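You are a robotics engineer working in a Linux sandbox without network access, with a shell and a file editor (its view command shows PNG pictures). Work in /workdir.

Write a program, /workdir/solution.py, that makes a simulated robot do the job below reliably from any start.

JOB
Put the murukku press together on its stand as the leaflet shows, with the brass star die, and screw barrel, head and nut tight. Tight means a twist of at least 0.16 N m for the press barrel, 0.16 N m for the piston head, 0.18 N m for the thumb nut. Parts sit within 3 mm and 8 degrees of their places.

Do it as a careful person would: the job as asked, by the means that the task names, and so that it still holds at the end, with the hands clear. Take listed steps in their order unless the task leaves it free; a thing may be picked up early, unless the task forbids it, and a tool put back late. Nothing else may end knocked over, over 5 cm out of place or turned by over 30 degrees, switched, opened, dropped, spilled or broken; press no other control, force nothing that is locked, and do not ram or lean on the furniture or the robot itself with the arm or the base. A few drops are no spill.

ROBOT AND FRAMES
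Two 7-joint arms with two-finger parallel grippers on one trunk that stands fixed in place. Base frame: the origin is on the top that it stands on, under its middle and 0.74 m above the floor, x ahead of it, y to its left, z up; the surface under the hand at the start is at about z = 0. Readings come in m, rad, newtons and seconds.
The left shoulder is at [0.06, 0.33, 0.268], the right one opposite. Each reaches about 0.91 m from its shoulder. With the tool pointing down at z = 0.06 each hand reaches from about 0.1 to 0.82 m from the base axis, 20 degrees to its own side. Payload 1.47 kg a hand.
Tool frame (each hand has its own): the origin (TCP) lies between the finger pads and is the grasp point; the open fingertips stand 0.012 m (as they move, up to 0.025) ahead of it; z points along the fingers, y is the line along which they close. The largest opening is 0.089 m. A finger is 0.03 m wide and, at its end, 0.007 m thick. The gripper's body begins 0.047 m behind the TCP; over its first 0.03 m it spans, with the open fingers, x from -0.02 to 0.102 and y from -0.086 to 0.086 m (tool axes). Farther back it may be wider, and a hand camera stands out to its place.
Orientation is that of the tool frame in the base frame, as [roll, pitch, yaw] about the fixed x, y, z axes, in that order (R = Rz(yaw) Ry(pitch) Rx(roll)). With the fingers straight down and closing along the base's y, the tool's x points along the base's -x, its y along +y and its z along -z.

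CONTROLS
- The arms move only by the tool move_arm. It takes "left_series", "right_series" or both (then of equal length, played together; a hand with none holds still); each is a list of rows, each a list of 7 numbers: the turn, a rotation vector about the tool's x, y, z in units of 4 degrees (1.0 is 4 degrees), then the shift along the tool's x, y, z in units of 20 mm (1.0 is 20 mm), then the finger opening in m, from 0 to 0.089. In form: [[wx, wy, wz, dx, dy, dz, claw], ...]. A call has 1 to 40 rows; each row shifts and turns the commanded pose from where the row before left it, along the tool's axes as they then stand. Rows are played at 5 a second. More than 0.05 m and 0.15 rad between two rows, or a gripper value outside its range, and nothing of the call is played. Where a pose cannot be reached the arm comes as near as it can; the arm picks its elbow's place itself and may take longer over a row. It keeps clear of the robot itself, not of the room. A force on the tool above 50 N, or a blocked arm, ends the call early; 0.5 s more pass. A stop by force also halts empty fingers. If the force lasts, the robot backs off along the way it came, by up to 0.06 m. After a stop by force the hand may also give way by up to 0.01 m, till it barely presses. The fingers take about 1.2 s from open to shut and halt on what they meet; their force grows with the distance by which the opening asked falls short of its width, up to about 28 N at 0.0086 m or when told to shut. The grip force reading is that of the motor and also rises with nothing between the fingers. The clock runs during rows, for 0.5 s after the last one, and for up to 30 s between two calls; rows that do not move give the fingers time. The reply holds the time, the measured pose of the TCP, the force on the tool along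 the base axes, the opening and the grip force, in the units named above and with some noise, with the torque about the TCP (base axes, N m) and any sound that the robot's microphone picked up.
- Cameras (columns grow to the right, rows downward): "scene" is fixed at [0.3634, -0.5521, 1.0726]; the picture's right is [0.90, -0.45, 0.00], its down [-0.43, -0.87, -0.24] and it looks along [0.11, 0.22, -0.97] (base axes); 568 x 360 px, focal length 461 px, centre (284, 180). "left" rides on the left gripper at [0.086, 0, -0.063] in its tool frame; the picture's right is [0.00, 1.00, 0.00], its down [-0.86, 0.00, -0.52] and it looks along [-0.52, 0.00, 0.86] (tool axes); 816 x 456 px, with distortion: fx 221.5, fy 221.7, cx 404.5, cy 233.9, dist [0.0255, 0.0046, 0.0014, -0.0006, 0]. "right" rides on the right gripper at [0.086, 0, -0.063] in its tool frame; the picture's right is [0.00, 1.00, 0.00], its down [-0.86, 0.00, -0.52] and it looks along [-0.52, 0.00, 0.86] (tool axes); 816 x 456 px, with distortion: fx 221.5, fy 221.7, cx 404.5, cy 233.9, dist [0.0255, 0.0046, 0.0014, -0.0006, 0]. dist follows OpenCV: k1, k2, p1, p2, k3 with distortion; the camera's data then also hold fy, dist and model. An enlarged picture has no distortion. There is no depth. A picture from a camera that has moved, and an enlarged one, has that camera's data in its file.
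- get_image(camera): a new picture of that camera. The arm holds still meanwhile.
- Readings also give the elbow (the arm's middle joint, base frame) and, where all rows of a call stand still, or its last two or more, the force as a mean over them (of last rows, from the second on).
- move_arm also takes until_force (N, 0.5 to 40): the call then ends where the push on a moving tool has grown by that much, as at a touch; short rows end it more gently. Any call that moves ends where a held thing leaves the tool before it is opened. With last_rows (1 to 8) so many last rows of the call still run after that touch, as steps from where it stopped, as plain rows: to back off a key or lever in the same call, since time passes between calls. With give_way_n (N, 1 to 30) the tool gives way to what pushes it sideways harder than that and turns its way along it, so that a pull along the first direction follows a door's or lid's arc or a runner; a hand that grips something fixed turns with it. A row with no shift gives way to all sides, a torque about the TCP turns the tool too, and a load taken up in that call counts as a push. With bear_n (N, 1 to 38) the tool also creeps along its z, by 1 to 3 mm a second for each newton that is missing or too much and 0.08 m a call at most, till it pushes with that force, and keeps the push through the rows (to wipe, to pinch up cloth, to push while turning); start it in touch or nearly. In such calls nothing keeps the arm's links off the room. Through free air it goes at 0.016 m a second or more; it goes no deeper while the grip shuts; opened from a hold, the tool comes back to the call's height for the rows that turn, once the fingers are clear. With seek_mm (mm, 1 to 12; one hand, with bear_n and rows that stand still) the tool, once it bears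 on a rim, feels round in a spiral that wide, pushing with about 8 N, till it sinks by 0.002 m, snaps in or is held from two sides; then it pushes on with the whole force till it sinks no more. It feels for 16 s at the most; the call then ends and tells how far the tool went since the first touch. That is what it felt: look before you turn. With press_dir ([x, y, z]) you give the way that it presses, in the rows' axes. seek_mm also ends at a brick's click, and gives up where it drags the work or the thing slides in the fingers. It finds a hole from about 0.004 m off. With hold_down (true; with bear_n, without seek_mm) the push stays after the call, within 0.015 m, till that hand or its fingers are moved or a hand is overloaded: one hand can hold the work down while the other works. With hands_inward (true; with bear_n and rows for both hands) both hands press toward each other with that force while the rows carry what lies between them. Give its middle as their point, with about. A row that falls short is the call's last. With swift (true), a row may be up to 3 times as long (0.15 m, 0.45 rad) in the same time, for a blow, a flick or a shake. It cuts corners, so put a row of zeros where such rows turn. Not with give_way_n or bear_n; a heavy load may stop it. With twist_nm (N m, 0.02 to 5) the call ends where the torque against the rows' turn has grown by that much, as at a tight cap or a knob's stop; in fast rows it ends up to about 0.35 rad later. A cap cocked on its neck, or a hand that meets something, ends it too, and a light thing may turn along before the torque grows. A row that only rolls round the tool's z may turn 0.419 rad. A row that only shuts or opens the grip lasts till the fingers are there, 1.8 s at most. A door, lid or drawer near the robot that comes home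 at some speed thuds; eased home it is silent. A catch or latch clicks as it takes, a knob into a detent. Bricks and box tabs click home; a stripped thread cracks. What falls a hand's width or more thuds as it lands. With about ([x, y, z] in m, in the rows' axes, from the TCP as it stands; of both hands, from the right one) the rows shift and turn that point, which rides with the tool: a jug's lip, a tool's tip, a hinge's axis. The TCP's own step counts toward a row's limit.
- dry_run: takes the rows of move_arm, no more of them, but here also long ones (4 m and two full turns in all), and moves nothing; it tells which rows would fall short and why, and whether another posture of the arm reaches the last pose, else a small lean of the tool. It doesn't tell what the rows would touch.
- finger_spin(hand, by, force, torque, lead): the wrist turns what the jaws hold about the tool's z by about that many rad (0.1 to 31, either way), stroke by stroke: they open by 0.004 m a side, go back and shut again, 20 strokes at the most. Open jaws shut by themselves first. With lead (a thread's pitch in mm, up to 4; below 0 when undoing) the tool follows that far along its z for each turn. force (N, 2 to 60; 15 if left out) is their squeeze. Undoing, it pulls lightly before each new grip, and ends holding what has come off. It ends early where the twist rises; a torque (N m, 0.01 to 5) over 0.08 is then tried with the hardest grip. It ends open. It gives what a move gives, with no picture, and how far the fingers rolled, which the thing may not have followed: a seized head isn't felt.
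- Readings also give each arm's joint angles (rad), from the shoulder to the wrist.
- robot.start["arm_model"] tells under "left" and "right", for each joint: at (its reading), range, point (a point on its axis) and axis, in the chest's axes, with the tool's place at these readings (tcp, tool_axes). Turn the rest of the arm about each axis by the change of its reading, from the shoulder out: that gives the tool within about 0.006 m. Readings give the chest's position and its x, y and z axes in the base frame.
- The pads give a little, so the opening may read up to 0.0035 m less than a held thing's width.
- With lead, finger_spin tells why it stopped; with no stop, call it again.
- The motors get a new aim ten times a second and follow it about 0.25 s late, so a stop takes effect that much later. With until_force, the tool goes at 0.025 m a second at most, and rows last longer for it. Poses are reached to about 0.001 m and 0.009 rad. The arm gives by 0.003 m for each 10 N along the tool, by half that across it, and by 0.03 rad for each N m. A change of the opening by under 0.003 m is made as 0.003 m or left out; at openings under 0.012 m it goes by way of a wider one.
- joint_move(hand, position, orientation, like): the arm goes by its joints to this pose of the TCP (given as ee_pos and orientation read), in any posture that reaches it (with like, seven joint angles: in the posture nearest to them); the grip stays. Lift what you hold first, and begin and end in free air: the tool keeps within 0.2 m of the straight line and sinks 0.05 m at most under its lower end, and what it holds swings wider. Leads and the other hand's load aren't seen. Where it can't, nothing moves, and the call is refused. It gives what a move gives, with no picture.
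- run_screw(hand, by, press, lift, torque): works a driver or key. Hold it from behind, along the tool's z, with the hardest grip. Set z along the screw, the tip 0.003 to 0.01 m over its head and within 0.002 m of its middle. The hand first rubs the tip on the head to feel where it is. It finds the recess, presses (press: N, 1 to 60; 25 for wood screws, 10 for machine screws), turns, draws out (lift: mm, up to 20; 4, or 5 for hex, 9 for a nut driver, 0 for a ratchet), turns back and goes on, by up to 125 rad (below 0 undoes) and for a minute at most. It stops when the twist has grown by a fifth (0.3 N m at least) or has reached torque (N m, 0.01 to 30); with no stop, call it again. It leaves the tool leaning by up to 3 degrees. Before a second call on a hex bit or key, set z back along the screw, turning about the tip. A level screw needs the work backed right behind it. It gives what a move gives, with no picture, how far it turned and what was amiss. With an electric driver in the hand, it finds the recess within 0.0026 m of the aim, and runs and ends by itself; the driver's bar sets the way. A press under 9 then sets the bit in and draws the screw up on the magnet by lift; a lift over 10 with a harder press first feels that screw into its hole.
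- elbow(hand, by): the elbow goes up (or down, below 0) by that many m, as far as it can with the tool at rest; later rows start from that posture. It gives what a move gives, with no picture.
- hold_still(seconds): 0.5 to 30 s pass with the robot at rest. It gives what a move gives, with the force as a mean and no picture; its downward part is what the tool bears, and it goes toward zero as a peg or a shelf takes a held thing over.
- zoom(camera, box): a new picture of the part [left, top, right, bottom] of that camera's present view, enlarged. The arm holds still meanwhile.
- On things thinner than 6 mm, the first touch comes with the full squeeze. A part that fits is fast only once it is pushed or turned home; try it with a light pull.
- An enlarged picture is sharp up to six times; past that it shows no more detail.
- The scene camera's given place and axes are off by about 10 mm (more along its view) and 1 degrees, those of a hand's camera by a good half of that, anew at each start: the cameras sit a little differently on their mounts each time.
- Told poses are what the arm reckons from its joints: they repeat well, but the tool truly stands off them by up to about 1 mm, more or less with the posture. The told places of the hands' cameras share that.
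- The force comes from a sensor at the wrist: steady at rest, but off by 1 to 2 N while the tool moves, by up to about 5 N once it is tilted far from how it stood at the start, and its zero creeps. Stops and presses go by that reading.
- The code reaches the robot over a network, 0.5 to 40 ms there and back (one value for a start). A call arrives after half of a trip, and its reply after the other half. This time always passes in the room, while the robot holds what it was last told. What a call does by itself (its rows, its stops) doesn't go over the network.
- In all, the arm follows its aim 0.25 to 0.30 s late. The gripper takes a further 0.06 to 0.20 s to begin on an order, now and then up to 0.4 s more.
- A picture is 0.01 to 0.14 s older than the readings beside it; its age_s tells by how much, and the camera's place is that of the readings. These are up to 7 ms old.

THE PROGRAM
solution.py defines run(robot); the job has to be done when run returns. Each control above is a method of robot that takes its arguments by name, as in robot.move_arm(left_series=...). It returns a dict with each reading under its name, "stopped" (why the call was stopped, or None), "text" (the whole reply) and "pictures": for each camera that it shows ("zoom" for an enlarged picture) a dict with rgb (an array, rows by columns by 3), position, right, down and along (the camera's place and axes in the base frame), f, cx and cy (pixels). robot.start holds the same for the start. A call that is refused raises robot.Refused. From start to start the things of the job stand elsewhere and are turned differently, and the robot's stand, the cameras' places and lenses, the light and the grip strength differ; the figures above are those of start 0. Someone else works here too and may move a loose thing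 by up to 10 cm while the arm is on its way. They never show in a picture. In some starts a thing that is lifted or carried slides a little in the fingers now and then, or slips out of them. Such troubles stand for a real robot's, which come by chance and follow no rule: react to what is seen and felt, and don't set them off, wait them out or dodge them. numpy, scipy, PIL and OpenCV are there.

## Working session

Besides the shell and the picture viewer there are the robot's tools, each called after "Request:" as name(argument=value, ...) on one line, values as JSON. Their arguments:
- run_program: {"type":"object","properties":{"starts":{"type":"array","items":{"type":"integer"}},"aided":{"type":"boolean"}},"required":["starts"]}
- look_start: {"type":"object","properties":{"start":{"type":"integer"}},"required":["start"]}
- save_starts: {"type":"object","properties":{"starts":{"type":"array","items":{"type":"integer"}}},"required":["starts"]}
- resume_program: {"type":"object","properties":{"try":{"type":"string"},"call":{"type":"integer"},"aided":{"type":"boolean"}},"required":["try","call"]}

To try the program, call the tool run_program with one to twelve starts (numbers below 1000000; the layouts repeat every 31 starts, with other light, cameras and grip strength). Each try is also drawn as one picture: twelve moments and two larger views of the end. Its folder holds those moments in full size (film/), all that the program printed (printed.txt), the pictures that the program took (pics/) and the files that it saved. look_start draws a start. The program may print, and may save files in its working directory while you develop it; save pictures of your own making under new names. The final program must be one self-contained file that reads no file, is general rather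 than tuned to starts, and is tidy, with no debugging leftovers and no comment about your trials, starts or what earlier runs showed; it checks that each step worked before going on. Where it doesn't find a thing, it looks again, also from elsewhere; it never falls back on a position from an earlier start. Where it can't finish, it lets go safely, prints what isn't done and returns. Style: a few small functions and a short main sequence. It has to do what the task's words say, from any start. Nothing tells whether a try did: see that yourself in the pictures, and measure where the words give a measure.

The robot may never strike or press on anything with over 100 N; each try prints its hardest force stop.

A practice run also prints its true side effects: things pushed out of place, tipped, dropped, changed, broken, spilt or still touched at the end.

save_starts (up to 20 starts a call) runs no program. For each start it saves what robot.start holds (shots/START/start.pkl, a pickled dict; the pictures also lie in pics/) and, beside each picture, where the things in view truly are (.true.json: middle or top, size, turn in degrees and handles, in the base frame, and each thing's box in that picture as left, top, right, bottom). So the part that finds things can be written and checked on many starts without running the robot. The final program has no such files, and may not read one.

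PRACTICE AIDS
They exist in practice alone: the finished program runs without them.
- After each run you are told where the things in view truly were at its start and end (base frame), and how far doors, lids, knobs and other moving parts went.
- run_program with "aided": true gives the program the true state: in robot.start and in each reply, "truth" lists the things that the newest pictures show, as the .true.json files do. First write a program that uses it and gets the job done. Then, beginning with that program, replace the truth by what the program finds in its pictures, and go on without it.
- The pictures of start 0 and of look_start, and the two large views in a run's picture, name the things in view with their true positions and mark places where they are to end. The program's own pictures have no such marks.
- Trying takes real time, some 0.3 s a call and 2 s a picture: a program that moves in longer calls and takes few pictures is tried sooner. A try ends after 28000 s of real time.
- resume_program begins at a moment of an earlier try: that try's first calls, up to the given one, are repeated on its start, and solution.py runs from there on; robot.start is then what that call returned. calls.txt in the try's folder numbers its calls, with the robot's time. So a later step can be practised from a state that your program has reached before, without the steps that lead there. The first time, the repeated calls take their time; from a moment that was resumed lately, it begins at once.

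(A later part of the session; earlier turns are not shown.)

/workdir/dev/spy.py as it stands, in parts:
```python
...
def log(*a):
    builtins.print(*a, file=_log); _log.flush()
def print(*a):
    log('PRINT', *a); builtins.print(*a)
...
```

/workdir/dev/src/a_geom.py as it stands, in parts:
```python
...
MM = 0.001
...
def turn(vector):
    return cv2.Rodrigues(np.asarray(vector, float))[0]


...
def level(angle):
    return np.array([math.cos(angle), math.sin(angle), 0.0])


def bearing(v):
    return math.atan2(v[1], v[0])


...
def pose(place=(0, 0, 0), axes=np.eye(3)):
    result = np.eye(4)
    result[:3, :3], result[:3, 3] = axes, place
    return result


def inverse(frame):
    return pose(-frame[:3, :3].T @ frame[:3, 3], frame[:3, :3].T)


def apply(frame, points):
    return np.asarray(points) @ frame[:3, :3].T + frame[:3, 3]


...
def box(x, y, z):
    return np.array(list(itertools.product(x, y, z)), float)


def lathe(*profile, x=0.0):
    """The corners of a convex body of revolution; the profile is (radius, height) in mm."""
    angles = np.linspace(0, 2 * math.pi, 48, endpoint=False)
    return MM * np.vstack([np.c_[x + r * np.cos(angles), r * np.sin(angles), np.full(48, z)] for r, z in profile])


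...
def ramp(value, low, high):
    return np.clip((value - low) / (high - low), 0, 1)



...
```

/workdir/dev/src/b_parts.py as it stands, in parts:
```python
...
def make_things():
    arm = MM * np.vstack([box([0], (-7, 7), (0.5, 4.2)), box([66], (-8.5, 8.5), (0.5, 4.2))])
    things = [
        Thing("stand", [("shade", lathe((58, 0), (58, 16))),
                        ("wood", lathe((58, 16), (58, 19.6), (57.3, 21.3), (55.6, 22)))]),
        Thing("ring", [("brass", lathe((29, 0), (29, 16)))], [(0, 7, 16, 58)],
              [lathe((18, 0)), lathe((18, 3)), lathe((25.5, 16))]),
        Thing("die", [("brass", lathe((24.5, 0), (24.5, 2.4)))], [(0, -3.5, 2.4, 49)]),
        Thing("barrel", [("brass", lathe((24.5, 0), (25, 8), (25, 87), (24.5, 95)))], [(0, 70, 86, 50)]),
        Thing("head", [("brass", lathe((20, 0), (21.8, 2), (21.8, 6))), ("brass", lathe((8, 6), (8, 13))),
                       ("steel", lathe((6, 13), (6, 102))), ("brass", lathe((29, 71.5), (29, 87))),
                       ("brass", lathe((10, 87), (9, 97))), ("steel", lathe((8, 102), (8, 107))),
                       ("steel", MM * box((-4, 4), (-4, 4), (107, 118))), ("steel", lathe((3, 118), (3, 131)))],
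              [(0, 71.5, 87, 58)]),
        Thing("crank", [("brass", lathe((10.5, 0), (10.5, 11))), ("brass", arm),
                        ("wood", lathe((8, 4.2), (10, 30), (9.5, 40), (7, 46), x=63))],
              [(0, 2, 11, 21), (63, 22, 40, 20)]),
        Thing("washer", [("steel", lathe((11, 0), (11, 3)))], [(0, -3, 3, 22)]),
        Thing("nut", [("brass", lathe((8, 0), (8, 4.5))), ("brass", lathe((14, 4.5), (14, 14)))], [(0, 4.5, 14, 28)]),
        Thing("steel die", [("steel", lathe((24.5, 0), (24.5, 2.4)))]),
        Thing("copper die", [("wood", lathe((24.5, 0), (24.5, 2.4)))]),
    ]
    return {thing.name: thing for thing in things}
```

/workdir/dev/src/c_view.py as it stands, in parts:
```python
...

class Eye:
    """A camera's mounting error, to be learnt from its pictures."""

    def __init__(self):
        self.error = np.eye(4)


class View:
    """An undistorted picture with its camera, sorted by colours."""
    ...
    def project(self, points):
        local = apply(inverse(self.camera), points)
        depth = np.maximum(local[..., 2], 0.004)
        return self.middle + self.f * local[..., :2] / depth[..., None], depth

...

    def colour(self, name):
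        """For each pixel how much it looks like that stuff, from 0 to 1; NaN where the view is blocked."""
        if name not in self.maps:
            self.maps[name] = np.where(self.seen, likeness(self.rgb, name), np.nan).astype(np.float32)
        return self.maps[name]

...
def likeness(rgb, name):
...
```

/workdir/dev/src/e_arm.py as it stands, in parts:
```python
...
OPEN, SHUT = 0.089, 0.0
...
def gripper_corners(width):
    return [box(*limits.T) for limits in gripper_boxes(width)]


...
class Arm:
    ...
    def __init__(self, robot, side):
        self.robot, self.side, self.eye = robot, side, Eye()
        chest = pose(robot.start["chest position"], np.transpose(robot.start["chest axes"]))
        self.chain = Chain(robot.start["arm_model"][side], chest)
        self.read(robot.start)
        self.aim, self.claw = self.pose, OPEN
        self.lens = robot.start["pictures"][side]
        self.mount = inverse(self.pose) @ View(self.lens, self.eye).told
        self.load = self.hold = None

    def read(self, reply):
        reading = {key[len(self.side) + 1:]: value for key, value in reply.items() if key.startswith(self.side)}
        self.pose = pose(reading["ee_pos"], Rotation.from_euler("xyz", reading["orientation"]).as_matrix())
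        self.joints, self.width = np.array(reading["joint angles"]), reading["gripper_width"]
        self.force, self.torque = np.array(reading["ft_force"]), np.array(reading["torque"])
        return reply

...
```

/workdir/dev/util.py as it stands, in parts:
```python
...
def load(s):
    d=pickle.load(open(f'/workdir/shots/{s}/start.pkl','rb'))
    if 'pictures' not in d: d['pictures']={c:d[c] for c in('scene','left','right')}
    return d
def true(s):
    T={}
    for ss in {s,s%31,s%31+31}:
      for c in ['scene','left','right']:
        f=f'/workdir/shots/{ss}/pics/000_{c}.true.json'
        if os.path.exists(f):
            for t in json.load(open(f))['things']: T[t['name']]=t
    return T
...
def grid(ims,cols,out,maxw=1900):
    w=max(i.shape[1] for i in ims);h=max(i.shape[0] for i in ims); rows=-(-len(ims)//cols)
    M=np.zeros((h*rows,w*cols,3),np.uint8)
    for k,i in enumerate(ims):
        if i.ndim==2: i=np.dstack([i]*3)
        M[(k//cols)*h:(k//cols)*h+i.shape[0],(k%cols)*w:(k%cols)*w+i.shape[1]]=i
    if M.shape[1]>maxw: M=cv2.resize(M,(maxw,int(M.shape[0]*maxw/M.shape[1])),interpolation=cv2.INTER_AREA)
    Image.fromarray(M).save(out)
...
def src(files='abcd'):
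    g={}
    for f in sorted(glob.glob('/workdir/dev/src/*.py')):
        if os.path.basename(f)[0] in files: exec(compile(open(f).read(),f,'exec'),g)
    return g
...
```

View /workdir/dev/a.png

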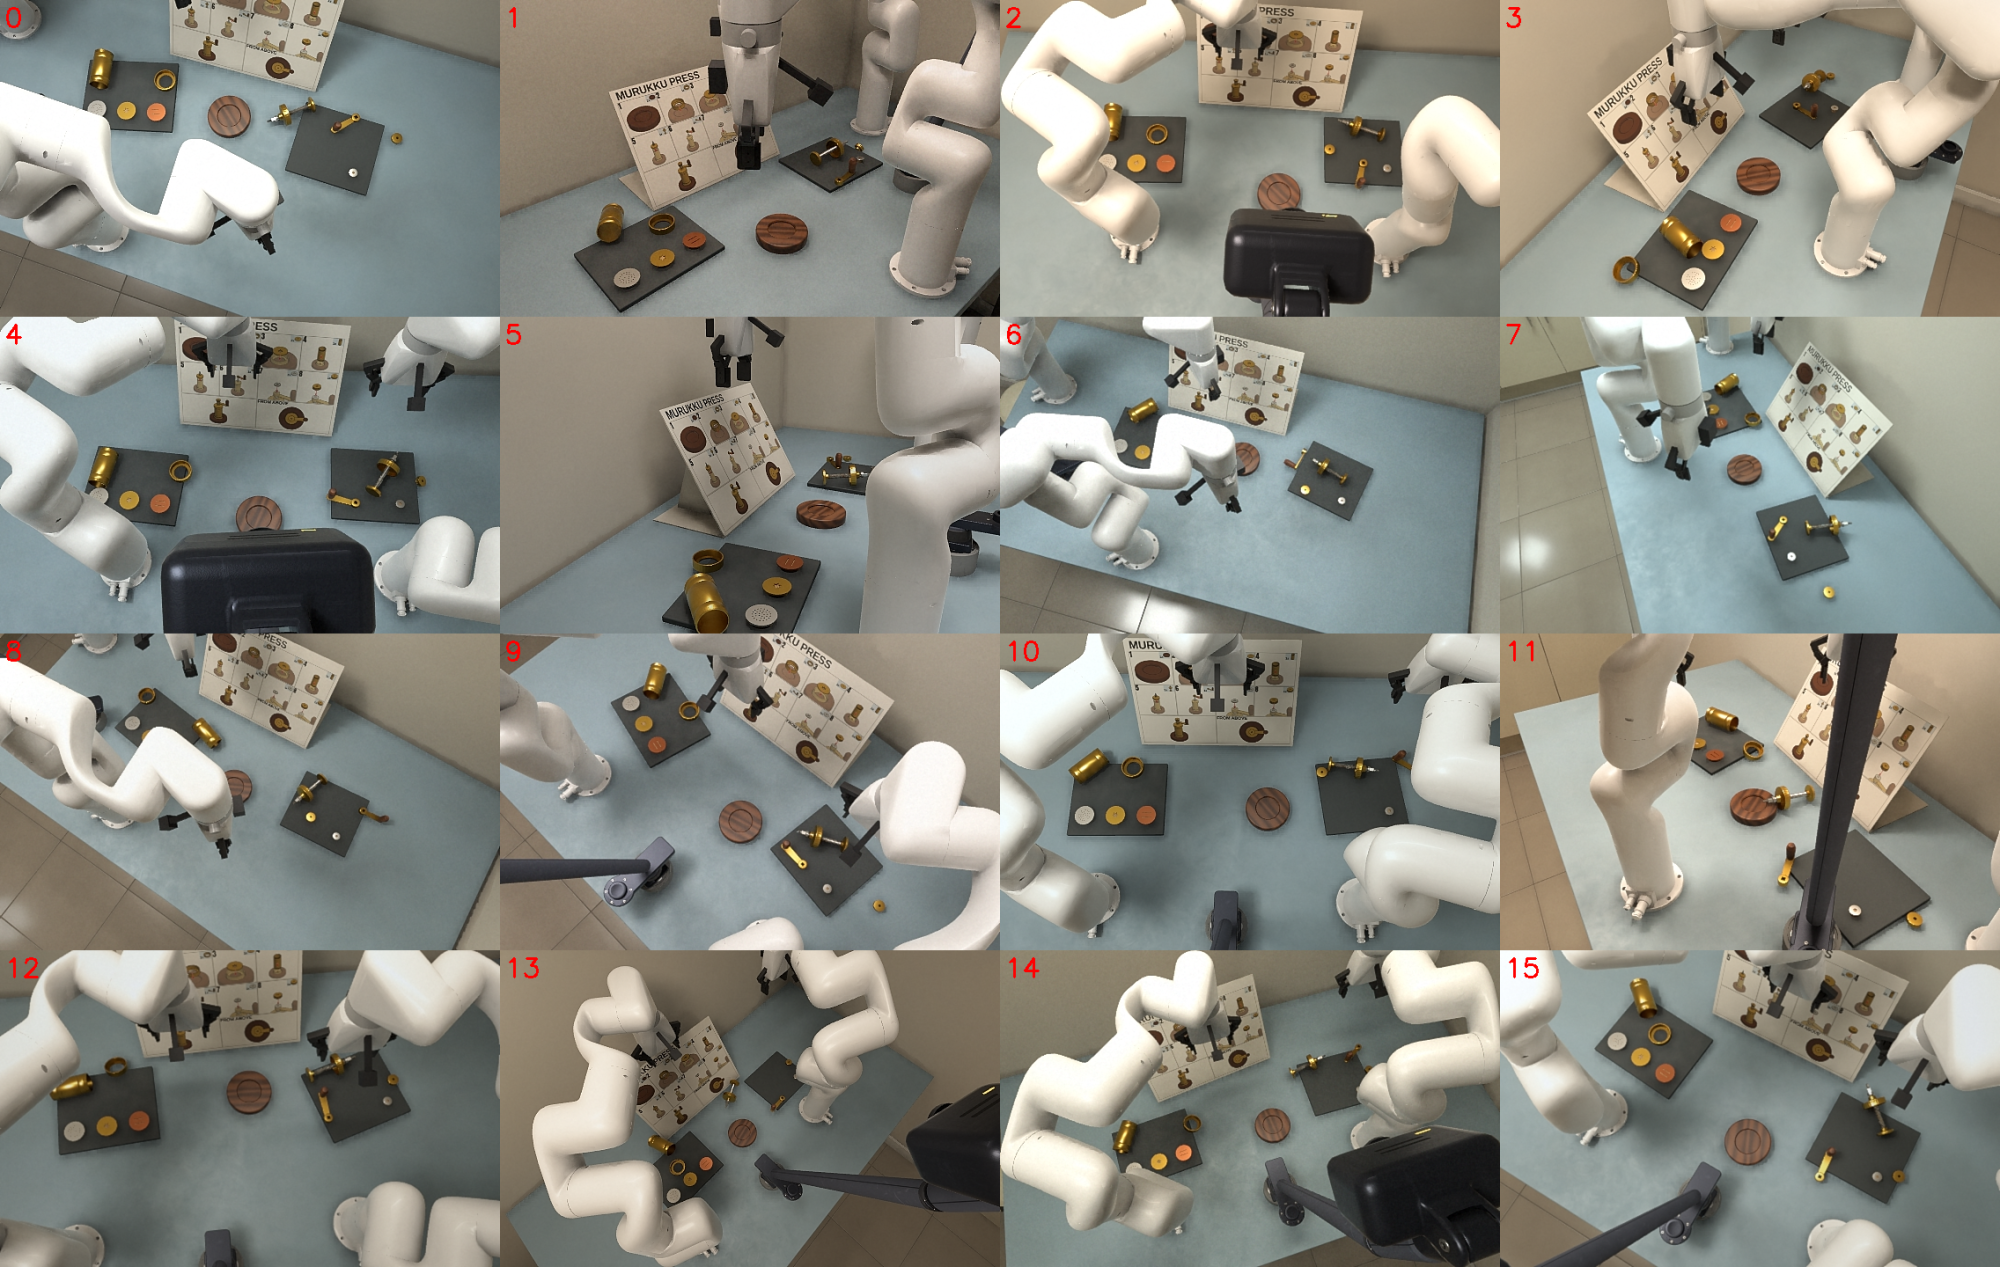

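```bash
cd /workdir; python - <<'E'
import re
s=open('dev/src/c_view.py').read()
s=s.replace('''    """A camera's mounting error, to be learnt from its pictures."""

    def __init__(self):
        self.error = np.eye(4)
''','''    """What is learnt about a camera: its mounting error, and the tint that the bluish table has in it."""

    def __init__(self, picture):
        self.error, self.calibrated = np.eye(4), False
        pixels = logs(picture["rgb"]).reshape(-1, 3)
        lit = pixels[pixels[:, 1] > np.percentile(pixels[:, 1], 70) - 0.5]
        warmth = lit[:, 0] - lit[:, 2]
        self.tint = np.median((lit - lit[:, 1:2])[warmth < np.percentile(warmth, 30)], 0)
''')
s=s.replace('''class Eye:''','''def logs(rgb):
    return np.log(cv2.GaussianBlur(rgb.astype(np.float32), (0, 0), 0.8) + 6)


class Eye:''')
s=s[:s.index('    def colour(self, name):')]+'''    def likeness(self, name):
        """For each pixel how much it looks like that stuff, from 0 to 1."""
        plain = logs(self.rgb)
        r, g, b = np.moveaxis(plain - self.eye.tint, -1, 0)
        light = g - np.percentile(g, 70)
        if name == "brass":
            glare = ramp(np.exp(plain[..., :2].min(-1)), 238, 254)
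            return np.maximum(ramp(g - b, 0.25, 0.65) * ramp(2 * g - r - b, 0.05, 0.3), glare)
        if name == "wood":
            return ramp(r - g, 0.18, 0.43) * ramp(r + b - 2 * g, -0.25, -0.05)
        if name == "table":
            return ramp(b - r, -0.2, -0.08) * ramp(light, -0.9, -0.5)
        if name == "paper":
            return ramp(r - b, 0.08, 0.2) * ramp(b - r, -0.6, -0.45) * ramp(light, -0.7, -0.3)
        if name == "board":
            return ramp(-light, 0.3, 0.7) * ramp(b - r, -0.5, -0.3)
        raise ValueError(name)

    def sample(self, name, pixels):
        """The likeness at these pixels; NaN outside the picture and where the view is blocked."""
        if name not in self.maps:
            self.maps[name] = np.where(self.seen, self.likeness(name), np.nan).astype(np.float32)
        return ndimage.map_coordinates(self.maps[name], np.moveaxis(pixels[..., ::-1], -1, 0), order=1, cval=np.nan)

    def shows(self, name, points):
        pixels, depth = self.project(points)
        return np.where(depth > 0.03, self.sample(name, pixels), np.nan)
'''
open('dev/src/c_view.py','w').write(s)
s=open('dev/src/e_arm.py').read()
s=s.replace('''        self.robot, self.side, self.eye = robot, side, Eye()
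''','''        self.robot, self.side, self.lens = robot, side, robot.start["pictures"][side]
''').replace('''        self.aim, self.claw = self.pose, OPEN
        self.lens = robot.start["pictures"][side]
''','''        self.aim, self.claw, self.eye = self.pose, OPEN, Eye(self.lens)
''')
open('dev/src/e_arm.py','w').write(s)
s=open('dev/src/b_parts.py').read().replace('lathe((10.5, 0), (10.5, 11))','lathe((10.5, 0), (10.5, 12))').replace('(0, 2, 11, 21)','(0, 2, 12, 21)')
open('dev/src/b_parts.py','w').write(s)
E
cat > dev/t6.py <<'E'
from util import *
g=src('abcde'); globals().update({k:v for k,v in g.items() if not k.startswith('__')})
ims=[]
for s in (1,8,13,24):
    d=load(s)
    for c in ('scene','left','right'):
        p=d['pictures'][c]; v=View(p,Eye(p)); print(s,c,v.eye.tint)
        L={n:v.likeness(n) for n in('brass','wood','table','paper','board')}
        o=sum(L[n][...,None]*np.array(col) for n,col in dict(brass=(255,255,0),wood=(255,0,0),table=(0,120,255),paper=(255,255,255),board=(0,110,0)).items())
        ims+= [v.rgb,np.uint8(np.clip(o,0,255))]
grid(ims,6,'dev/a.png',2000)
names=['press stand','die ring','star die','press barrel','piston head','crank','washer','thumb nut','die board','crank board']
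R={n:[] for n in names+['ls','rs']}
for s in range(31):
    T=true(s); t=T['murukku press leaflet']; F=inverse(pose(t['centre'][:2]+[0],turn(np.radians(t['yaw'])*Z)))
    for n in names:
        if n in T: R[n].append(apply(F,T[n]['centre']))
    R['ls'].append(apply(F,[.06,.33,0]));R['rs'].append(apply(F,[.06,-.33,0]))
for n in R: print(n,np.min(R[n],0),np.max(R[n],0))
E
python dev/t6.py
```

```text
1 scene [-0.0349  0.     -0.0258]
1 left [-0.048   0.     -0.0225]
1 right [-0.0836  0.     -0.0052]
8 scene [-0.0927  0.     -0.0022]
8 left [-0.1076  0.      0.0252]
8 right [-0.0371  0.     -0.0277]
13 scene [-0.0608  0.     -0.0398]
13 left [-0.0402  0.     -0.0459]
13 right [-0.0806  0.     -0.0323]
24 scene [-0.0783  0.     -0.0491]
24 left [-0.0619  0.     -0.0535]
24 right [-0.0798  0.     -0.059 ]
press stand [-0.0824 -0.3657  0.011 ] [ 0.141  -0.2197  0.011 ]
die ring [-0.379  -0.2595  0.016 ] [-0.1278 -0.1211  0.02  ]
star die [-0.3714 -0.3519  0.022 ] [-0.2008 -0.265   0.022 ]
press barrel [-0.478  -0.2651  0.033 ] [-0.0951 -0.1054  0.037 ]
piston head [ 0.0398 -0.3004  0.028 ] [ 0.4809 -0.1401  0.04  ]
crank [ 0.1586 -0.3297  0.01  ] [ 0.523 -0.145  0.039]
washer [ 0.2797 -0.3366  0.023 ] [ 0.4589 -0.2674  0.023 ]
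thumb nut [ 0.1519 -0.3034  0.007 ] [ 0.5025 -0.1299  0.019 ]
die board [-0.3659 -0.3021  0.011 ] [-0.1952 -0.215   0.011 ]
crank board [ 0.2215 -0.2737  0.011 ] [ 0.4052 -0.2096  0.011 ]
ls [-0.7339 -0.6258  0.    ] [ 0.1107 -0.0814  0.    ]
rs [-0.2591 -0.6408  0.    ] [ 0.6139 -0.095   0.    ]
```

View /workdir/dev/a.png

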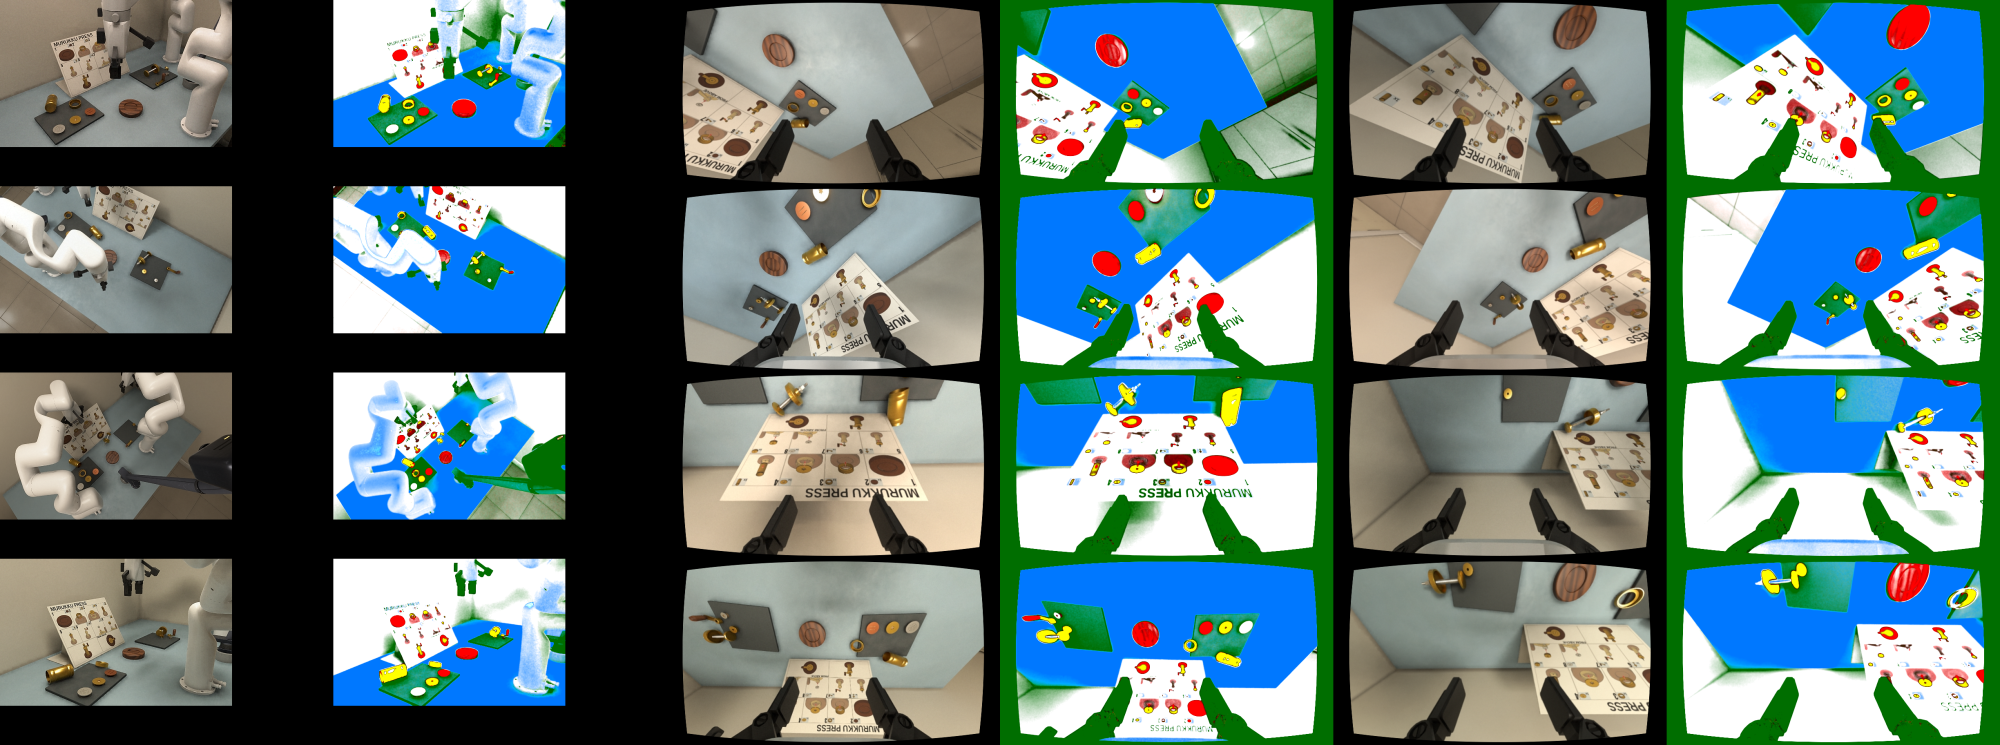

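```bash
cd /workdir; cat > dev/src/g_find.py <<'E'


# ---------------------------------------------------------------- finding things in pictures

def spread(places, turns):
    """Every one of the turns at every one of the places."""
    frames = np.tile(np.eye(4), (len(places), len(turns), 1, 1))
    frames[..., :3, :3], frames[..., :3, 3] = turns, np.asarray(places)[:, None]
    return frames.reshape(-1, 4, 4)


def headings(*degrees):
    return [turn(math.radians(angle) * Z) for angle in np.arange(*degrees)]


def agreement(views, marks, frames):
    """For each pose, how well the pictures show the marks, each a colour, a weight and some points."""
    total = np.zeros(len(frames))
    for colour, weight, points in marks:
        placed = points @ frames[:, :3, :3].transpose(0, 2, 1) + frames[:, None, :3, 3]
        shown = np.array([view.shows(colour, placed) for view in views])
        counts = np.isfinite(shown).sum(0)
        total += weight * (np.nansum(shown, 0) / np.maximum(counts, 1) * np.minimum(1, counts / 2)).mean(1)
    return total


def best_place(views, marks, frames, step, angle):
    """The level pose, searched from those given, at which the pictures show the marks best, and how well."""
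    scores = np.concatenate([agreement(views, marks, part) for part in np.array_split(frames, 1 + len(frames) // 4000)])
    for scale in 0.6 ** np.arange(1, 7):
        nudges = spread(scale * step * box((-1, 0, 1), (-1, 0, 1), [0]), headings(-angle * scale, angle * scale * 1.1, angle * scale))
        frames = (frames[np.argsort(-scores)[:12], None] @ nudges).reshape(-1, 4, 4)
        scores = agreement(views, marks, frames)
    return frames[scores.argmax()], scores.max()


def circle(radius, x=0.0, y=0.0, count=8):
    return np.array([(x, y, 0) + radius * level(2 * math.pi * index / count) for index in range(count)])


def leaflet_marks():
    """The leaflet's brown drawings, the paper round them and along its rim, and the table before it."""
    face = pose(-0.0965 * Y, turn(math.radians(62) * X))
    drawings = [(-148, 212, 22, 44), (-102, 25, 17, 30), (94, 41, 26, 41)]
    brown = np.vstack([circle(inner, x, y) for x, y, inner, _ in drawings])
    paper = np.vstack([circle(outer, x, y, 2) for x, y, _, outer in drawings]
                      + [box(range(-200, 201, 50), [7], [0]), box((-204, 204), (40, 90, 140), [0])])
    table = np.vstack([box(range(-200, 201, 50), [-106], [0]), box((-222, 222), [-90], [0])])
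    return [("wood", 0.4, apply(face, MM * brown)), ("paper", 0.3, apply(face, MM * paper)), ("table", 0.3, MM * table)]


def find_leaflet(views):
    frames = spread(box(np.arange(0, 1.0, 0.025), np.arange(-0.9, 0.9, 0.025), [0]), headings(0, 360, 8))
    distance = np.linalg.norm(frames[:, :3, 3], axis=1)
    facing = (frames[:, :3, 1] * frames[:, :3, 3]).sum(1) > 0.4 * distance
    return best_place(views, leaflet_marks(), frames[facing & (distance > 0.3) & (distance < 1.0)], 0.025, 8)
E
cat > dev/t6.py <<'E'
from util import *
import time
g=src('abcdeg'); globals().update({k:v for k,v in g.items() if not k.startswith('__')})
ims=[]
for s in list(range(31))+[31,32,37,62,1000]:
    d=load(s); vs=[]
    for c in ('scene','left','right'):
        p=d['pictures'][c]; hid=[]
        if c!='scene':
            P=pose(d[c+'_ee_pos'],Rotation.from_euler('xyz',d[c+'_orientation']).as_matrix()); hid=[apply(P,1.03*k) for k in gripper_corners(OPEN)[:7]]
        vs.append(View(p,Eye(p),hid))
    t0=time.time(); F,sc=find_leaflet(vs)
    t=true(s)['murukku press leaflet']; G=pose(t['centre'][:2]+[0],turn(np.radians(t['yaw'])*Z))
    E=inverse(G)@F
    print(s,'%.2f true %.2f'%(sc,agreement(vs,leaflet_marks(),G[None])[0]),(E[:2,3]*1000).round(),np.degrees(bearing(E[:3,0])).round(1),'%.1fs'%(time.time()-t0))
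E
python dev/t6.py
```

```text
0 0.63 true 0.60 [0. 2.] 0.2 0.9s
1 0.69 true 0.60 [-16.   8.] 0.0 0.8s
2 0.66 true 0.62 [-0.  4.] -1.1 0.8s
3 0.79 true 0.71 [ 7. -1.] -0.5 0.8s
4 0.76 true 0.69 [7. 1.] 0.4 0.8s
5 0.68 true 0.65 [-0.  4.] 0.4 0.8s
6 0.72 true 0.66 [ 3. -6.] -0.0 0.8s
7 0.71 true 0.61 [-6.  8.] 1.0 0.8s
8 0.73 true 0.61 [ 9. 16.] -1.2 0.8s
9 0.74 true 0.60 [ 7. 12.] -0.7 0.8s
10 0.77 true 0.74 [-2.  7.] 0.3 0.8s
11 0.67 true 0.63 [7. 0.] -1.4 0.8s
12 0.70 true 0.69 [1. 1.] 1.1 0.7s
13 0.64 true 0.51 [6. 6.] 2.3 0.6s
14 0.61 true 0.44 [3. 9.] 0.8 0.6s
15 0.69 true 0.55 [5. 7.] -0.4 0.7s
16 0.80 true 0.73 [1. 5.] 1.7 0.7s
17 0.73 true 0.72 [-2. -1.] -0.5 0.6s
18 0.78 true 0.75 [1. 3.] 1.5 0.7s
19 0.64 true 0.60 [ 14. -19.] -0.2 0.6s
20 0.83 true 0.78 [-3.  2.] 0.4 0.7s
21 0.69 true 0.68 [-2. -0.] -1.1 0.5s
22 0.78 true 0.75 [-2.  2.] -0.7 0.5s
23 0.68 true 0.64 [2. 4.] -1.0 0.5s
24 0.83 true 0.79 [-2.  2.] -0.0 0.5s
25 0.67 true 0.63 [4. 5.] -0.9 0.8s
26 0.76 true 0.67 [4. 8.] -1.2 0.8s
27 0.62 true 0.53 [-20.  -4.] -0.7 0.7s
28 0.70 true 0.68 [-4.  2.] -0.4 0.8s
29 0.62 true 0.58 [-7.  7.] 2.1 0.8s
30 0.57 true 0.50 [-21. -11.] -0.3 0.5s
31 0.70 true 0.48 [12.  9.] 0.1 0.5s
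32 0.76 true 0.67 [-3.  5.] -0.2 0.8s
37 0.86 true 0.80 [-1. -3.] 0.0 0.6s
62 0.72 true 0.66 [2. 9.] 0.2 0.6s
1000 0.67 true 0.60 [15.  3.] 0.5 0.5s
```

```bash
cd /workdir; cat > dev/t6.py <<'E'
from util import *
import time
g=src('abcdeg'); globals().update({k:v for k,v in g.items() if not k.startswith('__')})
ims=[]
for s in list(range(31)):
    d=load(s); vs=[]
    for c in ('scene','left','right'):
        p=d['pictures'][c]; hid=[]
        if c!='scene':
            P=pose(d[c+'_ee_pos'],Rotation.from_euler('xyz',d[c+'_orientation']).as_matrix()); hid=[apply(P,1.03*k) for k in gripper_corners(OPEN)[:7]]
        vs.append(View(p,Eye(p),hid))
    t=true(s)['murukku press leaflet']; G=pose(t['centre'][:2]+[0],turn(np.radians(t['yaw'])*Z))
    u,v=np.meshgrid(np.arange(-1.3,1.3,0.01),np.arange(0.4,-1.0,-0.01))
    P=apply(G,np.dstack([u,v,0*u]))
    S=np.array([w.shows('table',P) for w in vs])
    im=np.dstack([np.nanmax(np.nan_to_num(S),0)*255,np.nanmax(np.nan_to_num(S),0)*255,np.isfinite(S).any(0)*160]).astype(np.uint8)
    im=cv2.resize(im,None,fx=1.5,fy=1.5)
    def px(p): q=apply(inverse(G),p); return (int((q[0]+1.3)*150),int((0.4-q[1])*150))
    for p in ([.06,.33,0],[.06,-.33,0]): cv2.circle(im,px(p),8,(255,0,0),2)
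    cv2.line(im,(int(1.09*150),int(.4965*150)),(int(1.51*150),int(.4965*150)),(255,0,0),2)
    for uu in (0.6,0.8): cv2.line(im,(int((1.3+uu)*150),0),(int((1.3+uu)*150),210),(0,160,0),1)
    cv2.putText(im,str(s),(5,25),0,.8,(255,0,0),2); ims.append(im)
grid(ims,5,'dev/a.png',2000)
E
python dev/t6.py
```

```text
(no output)
```

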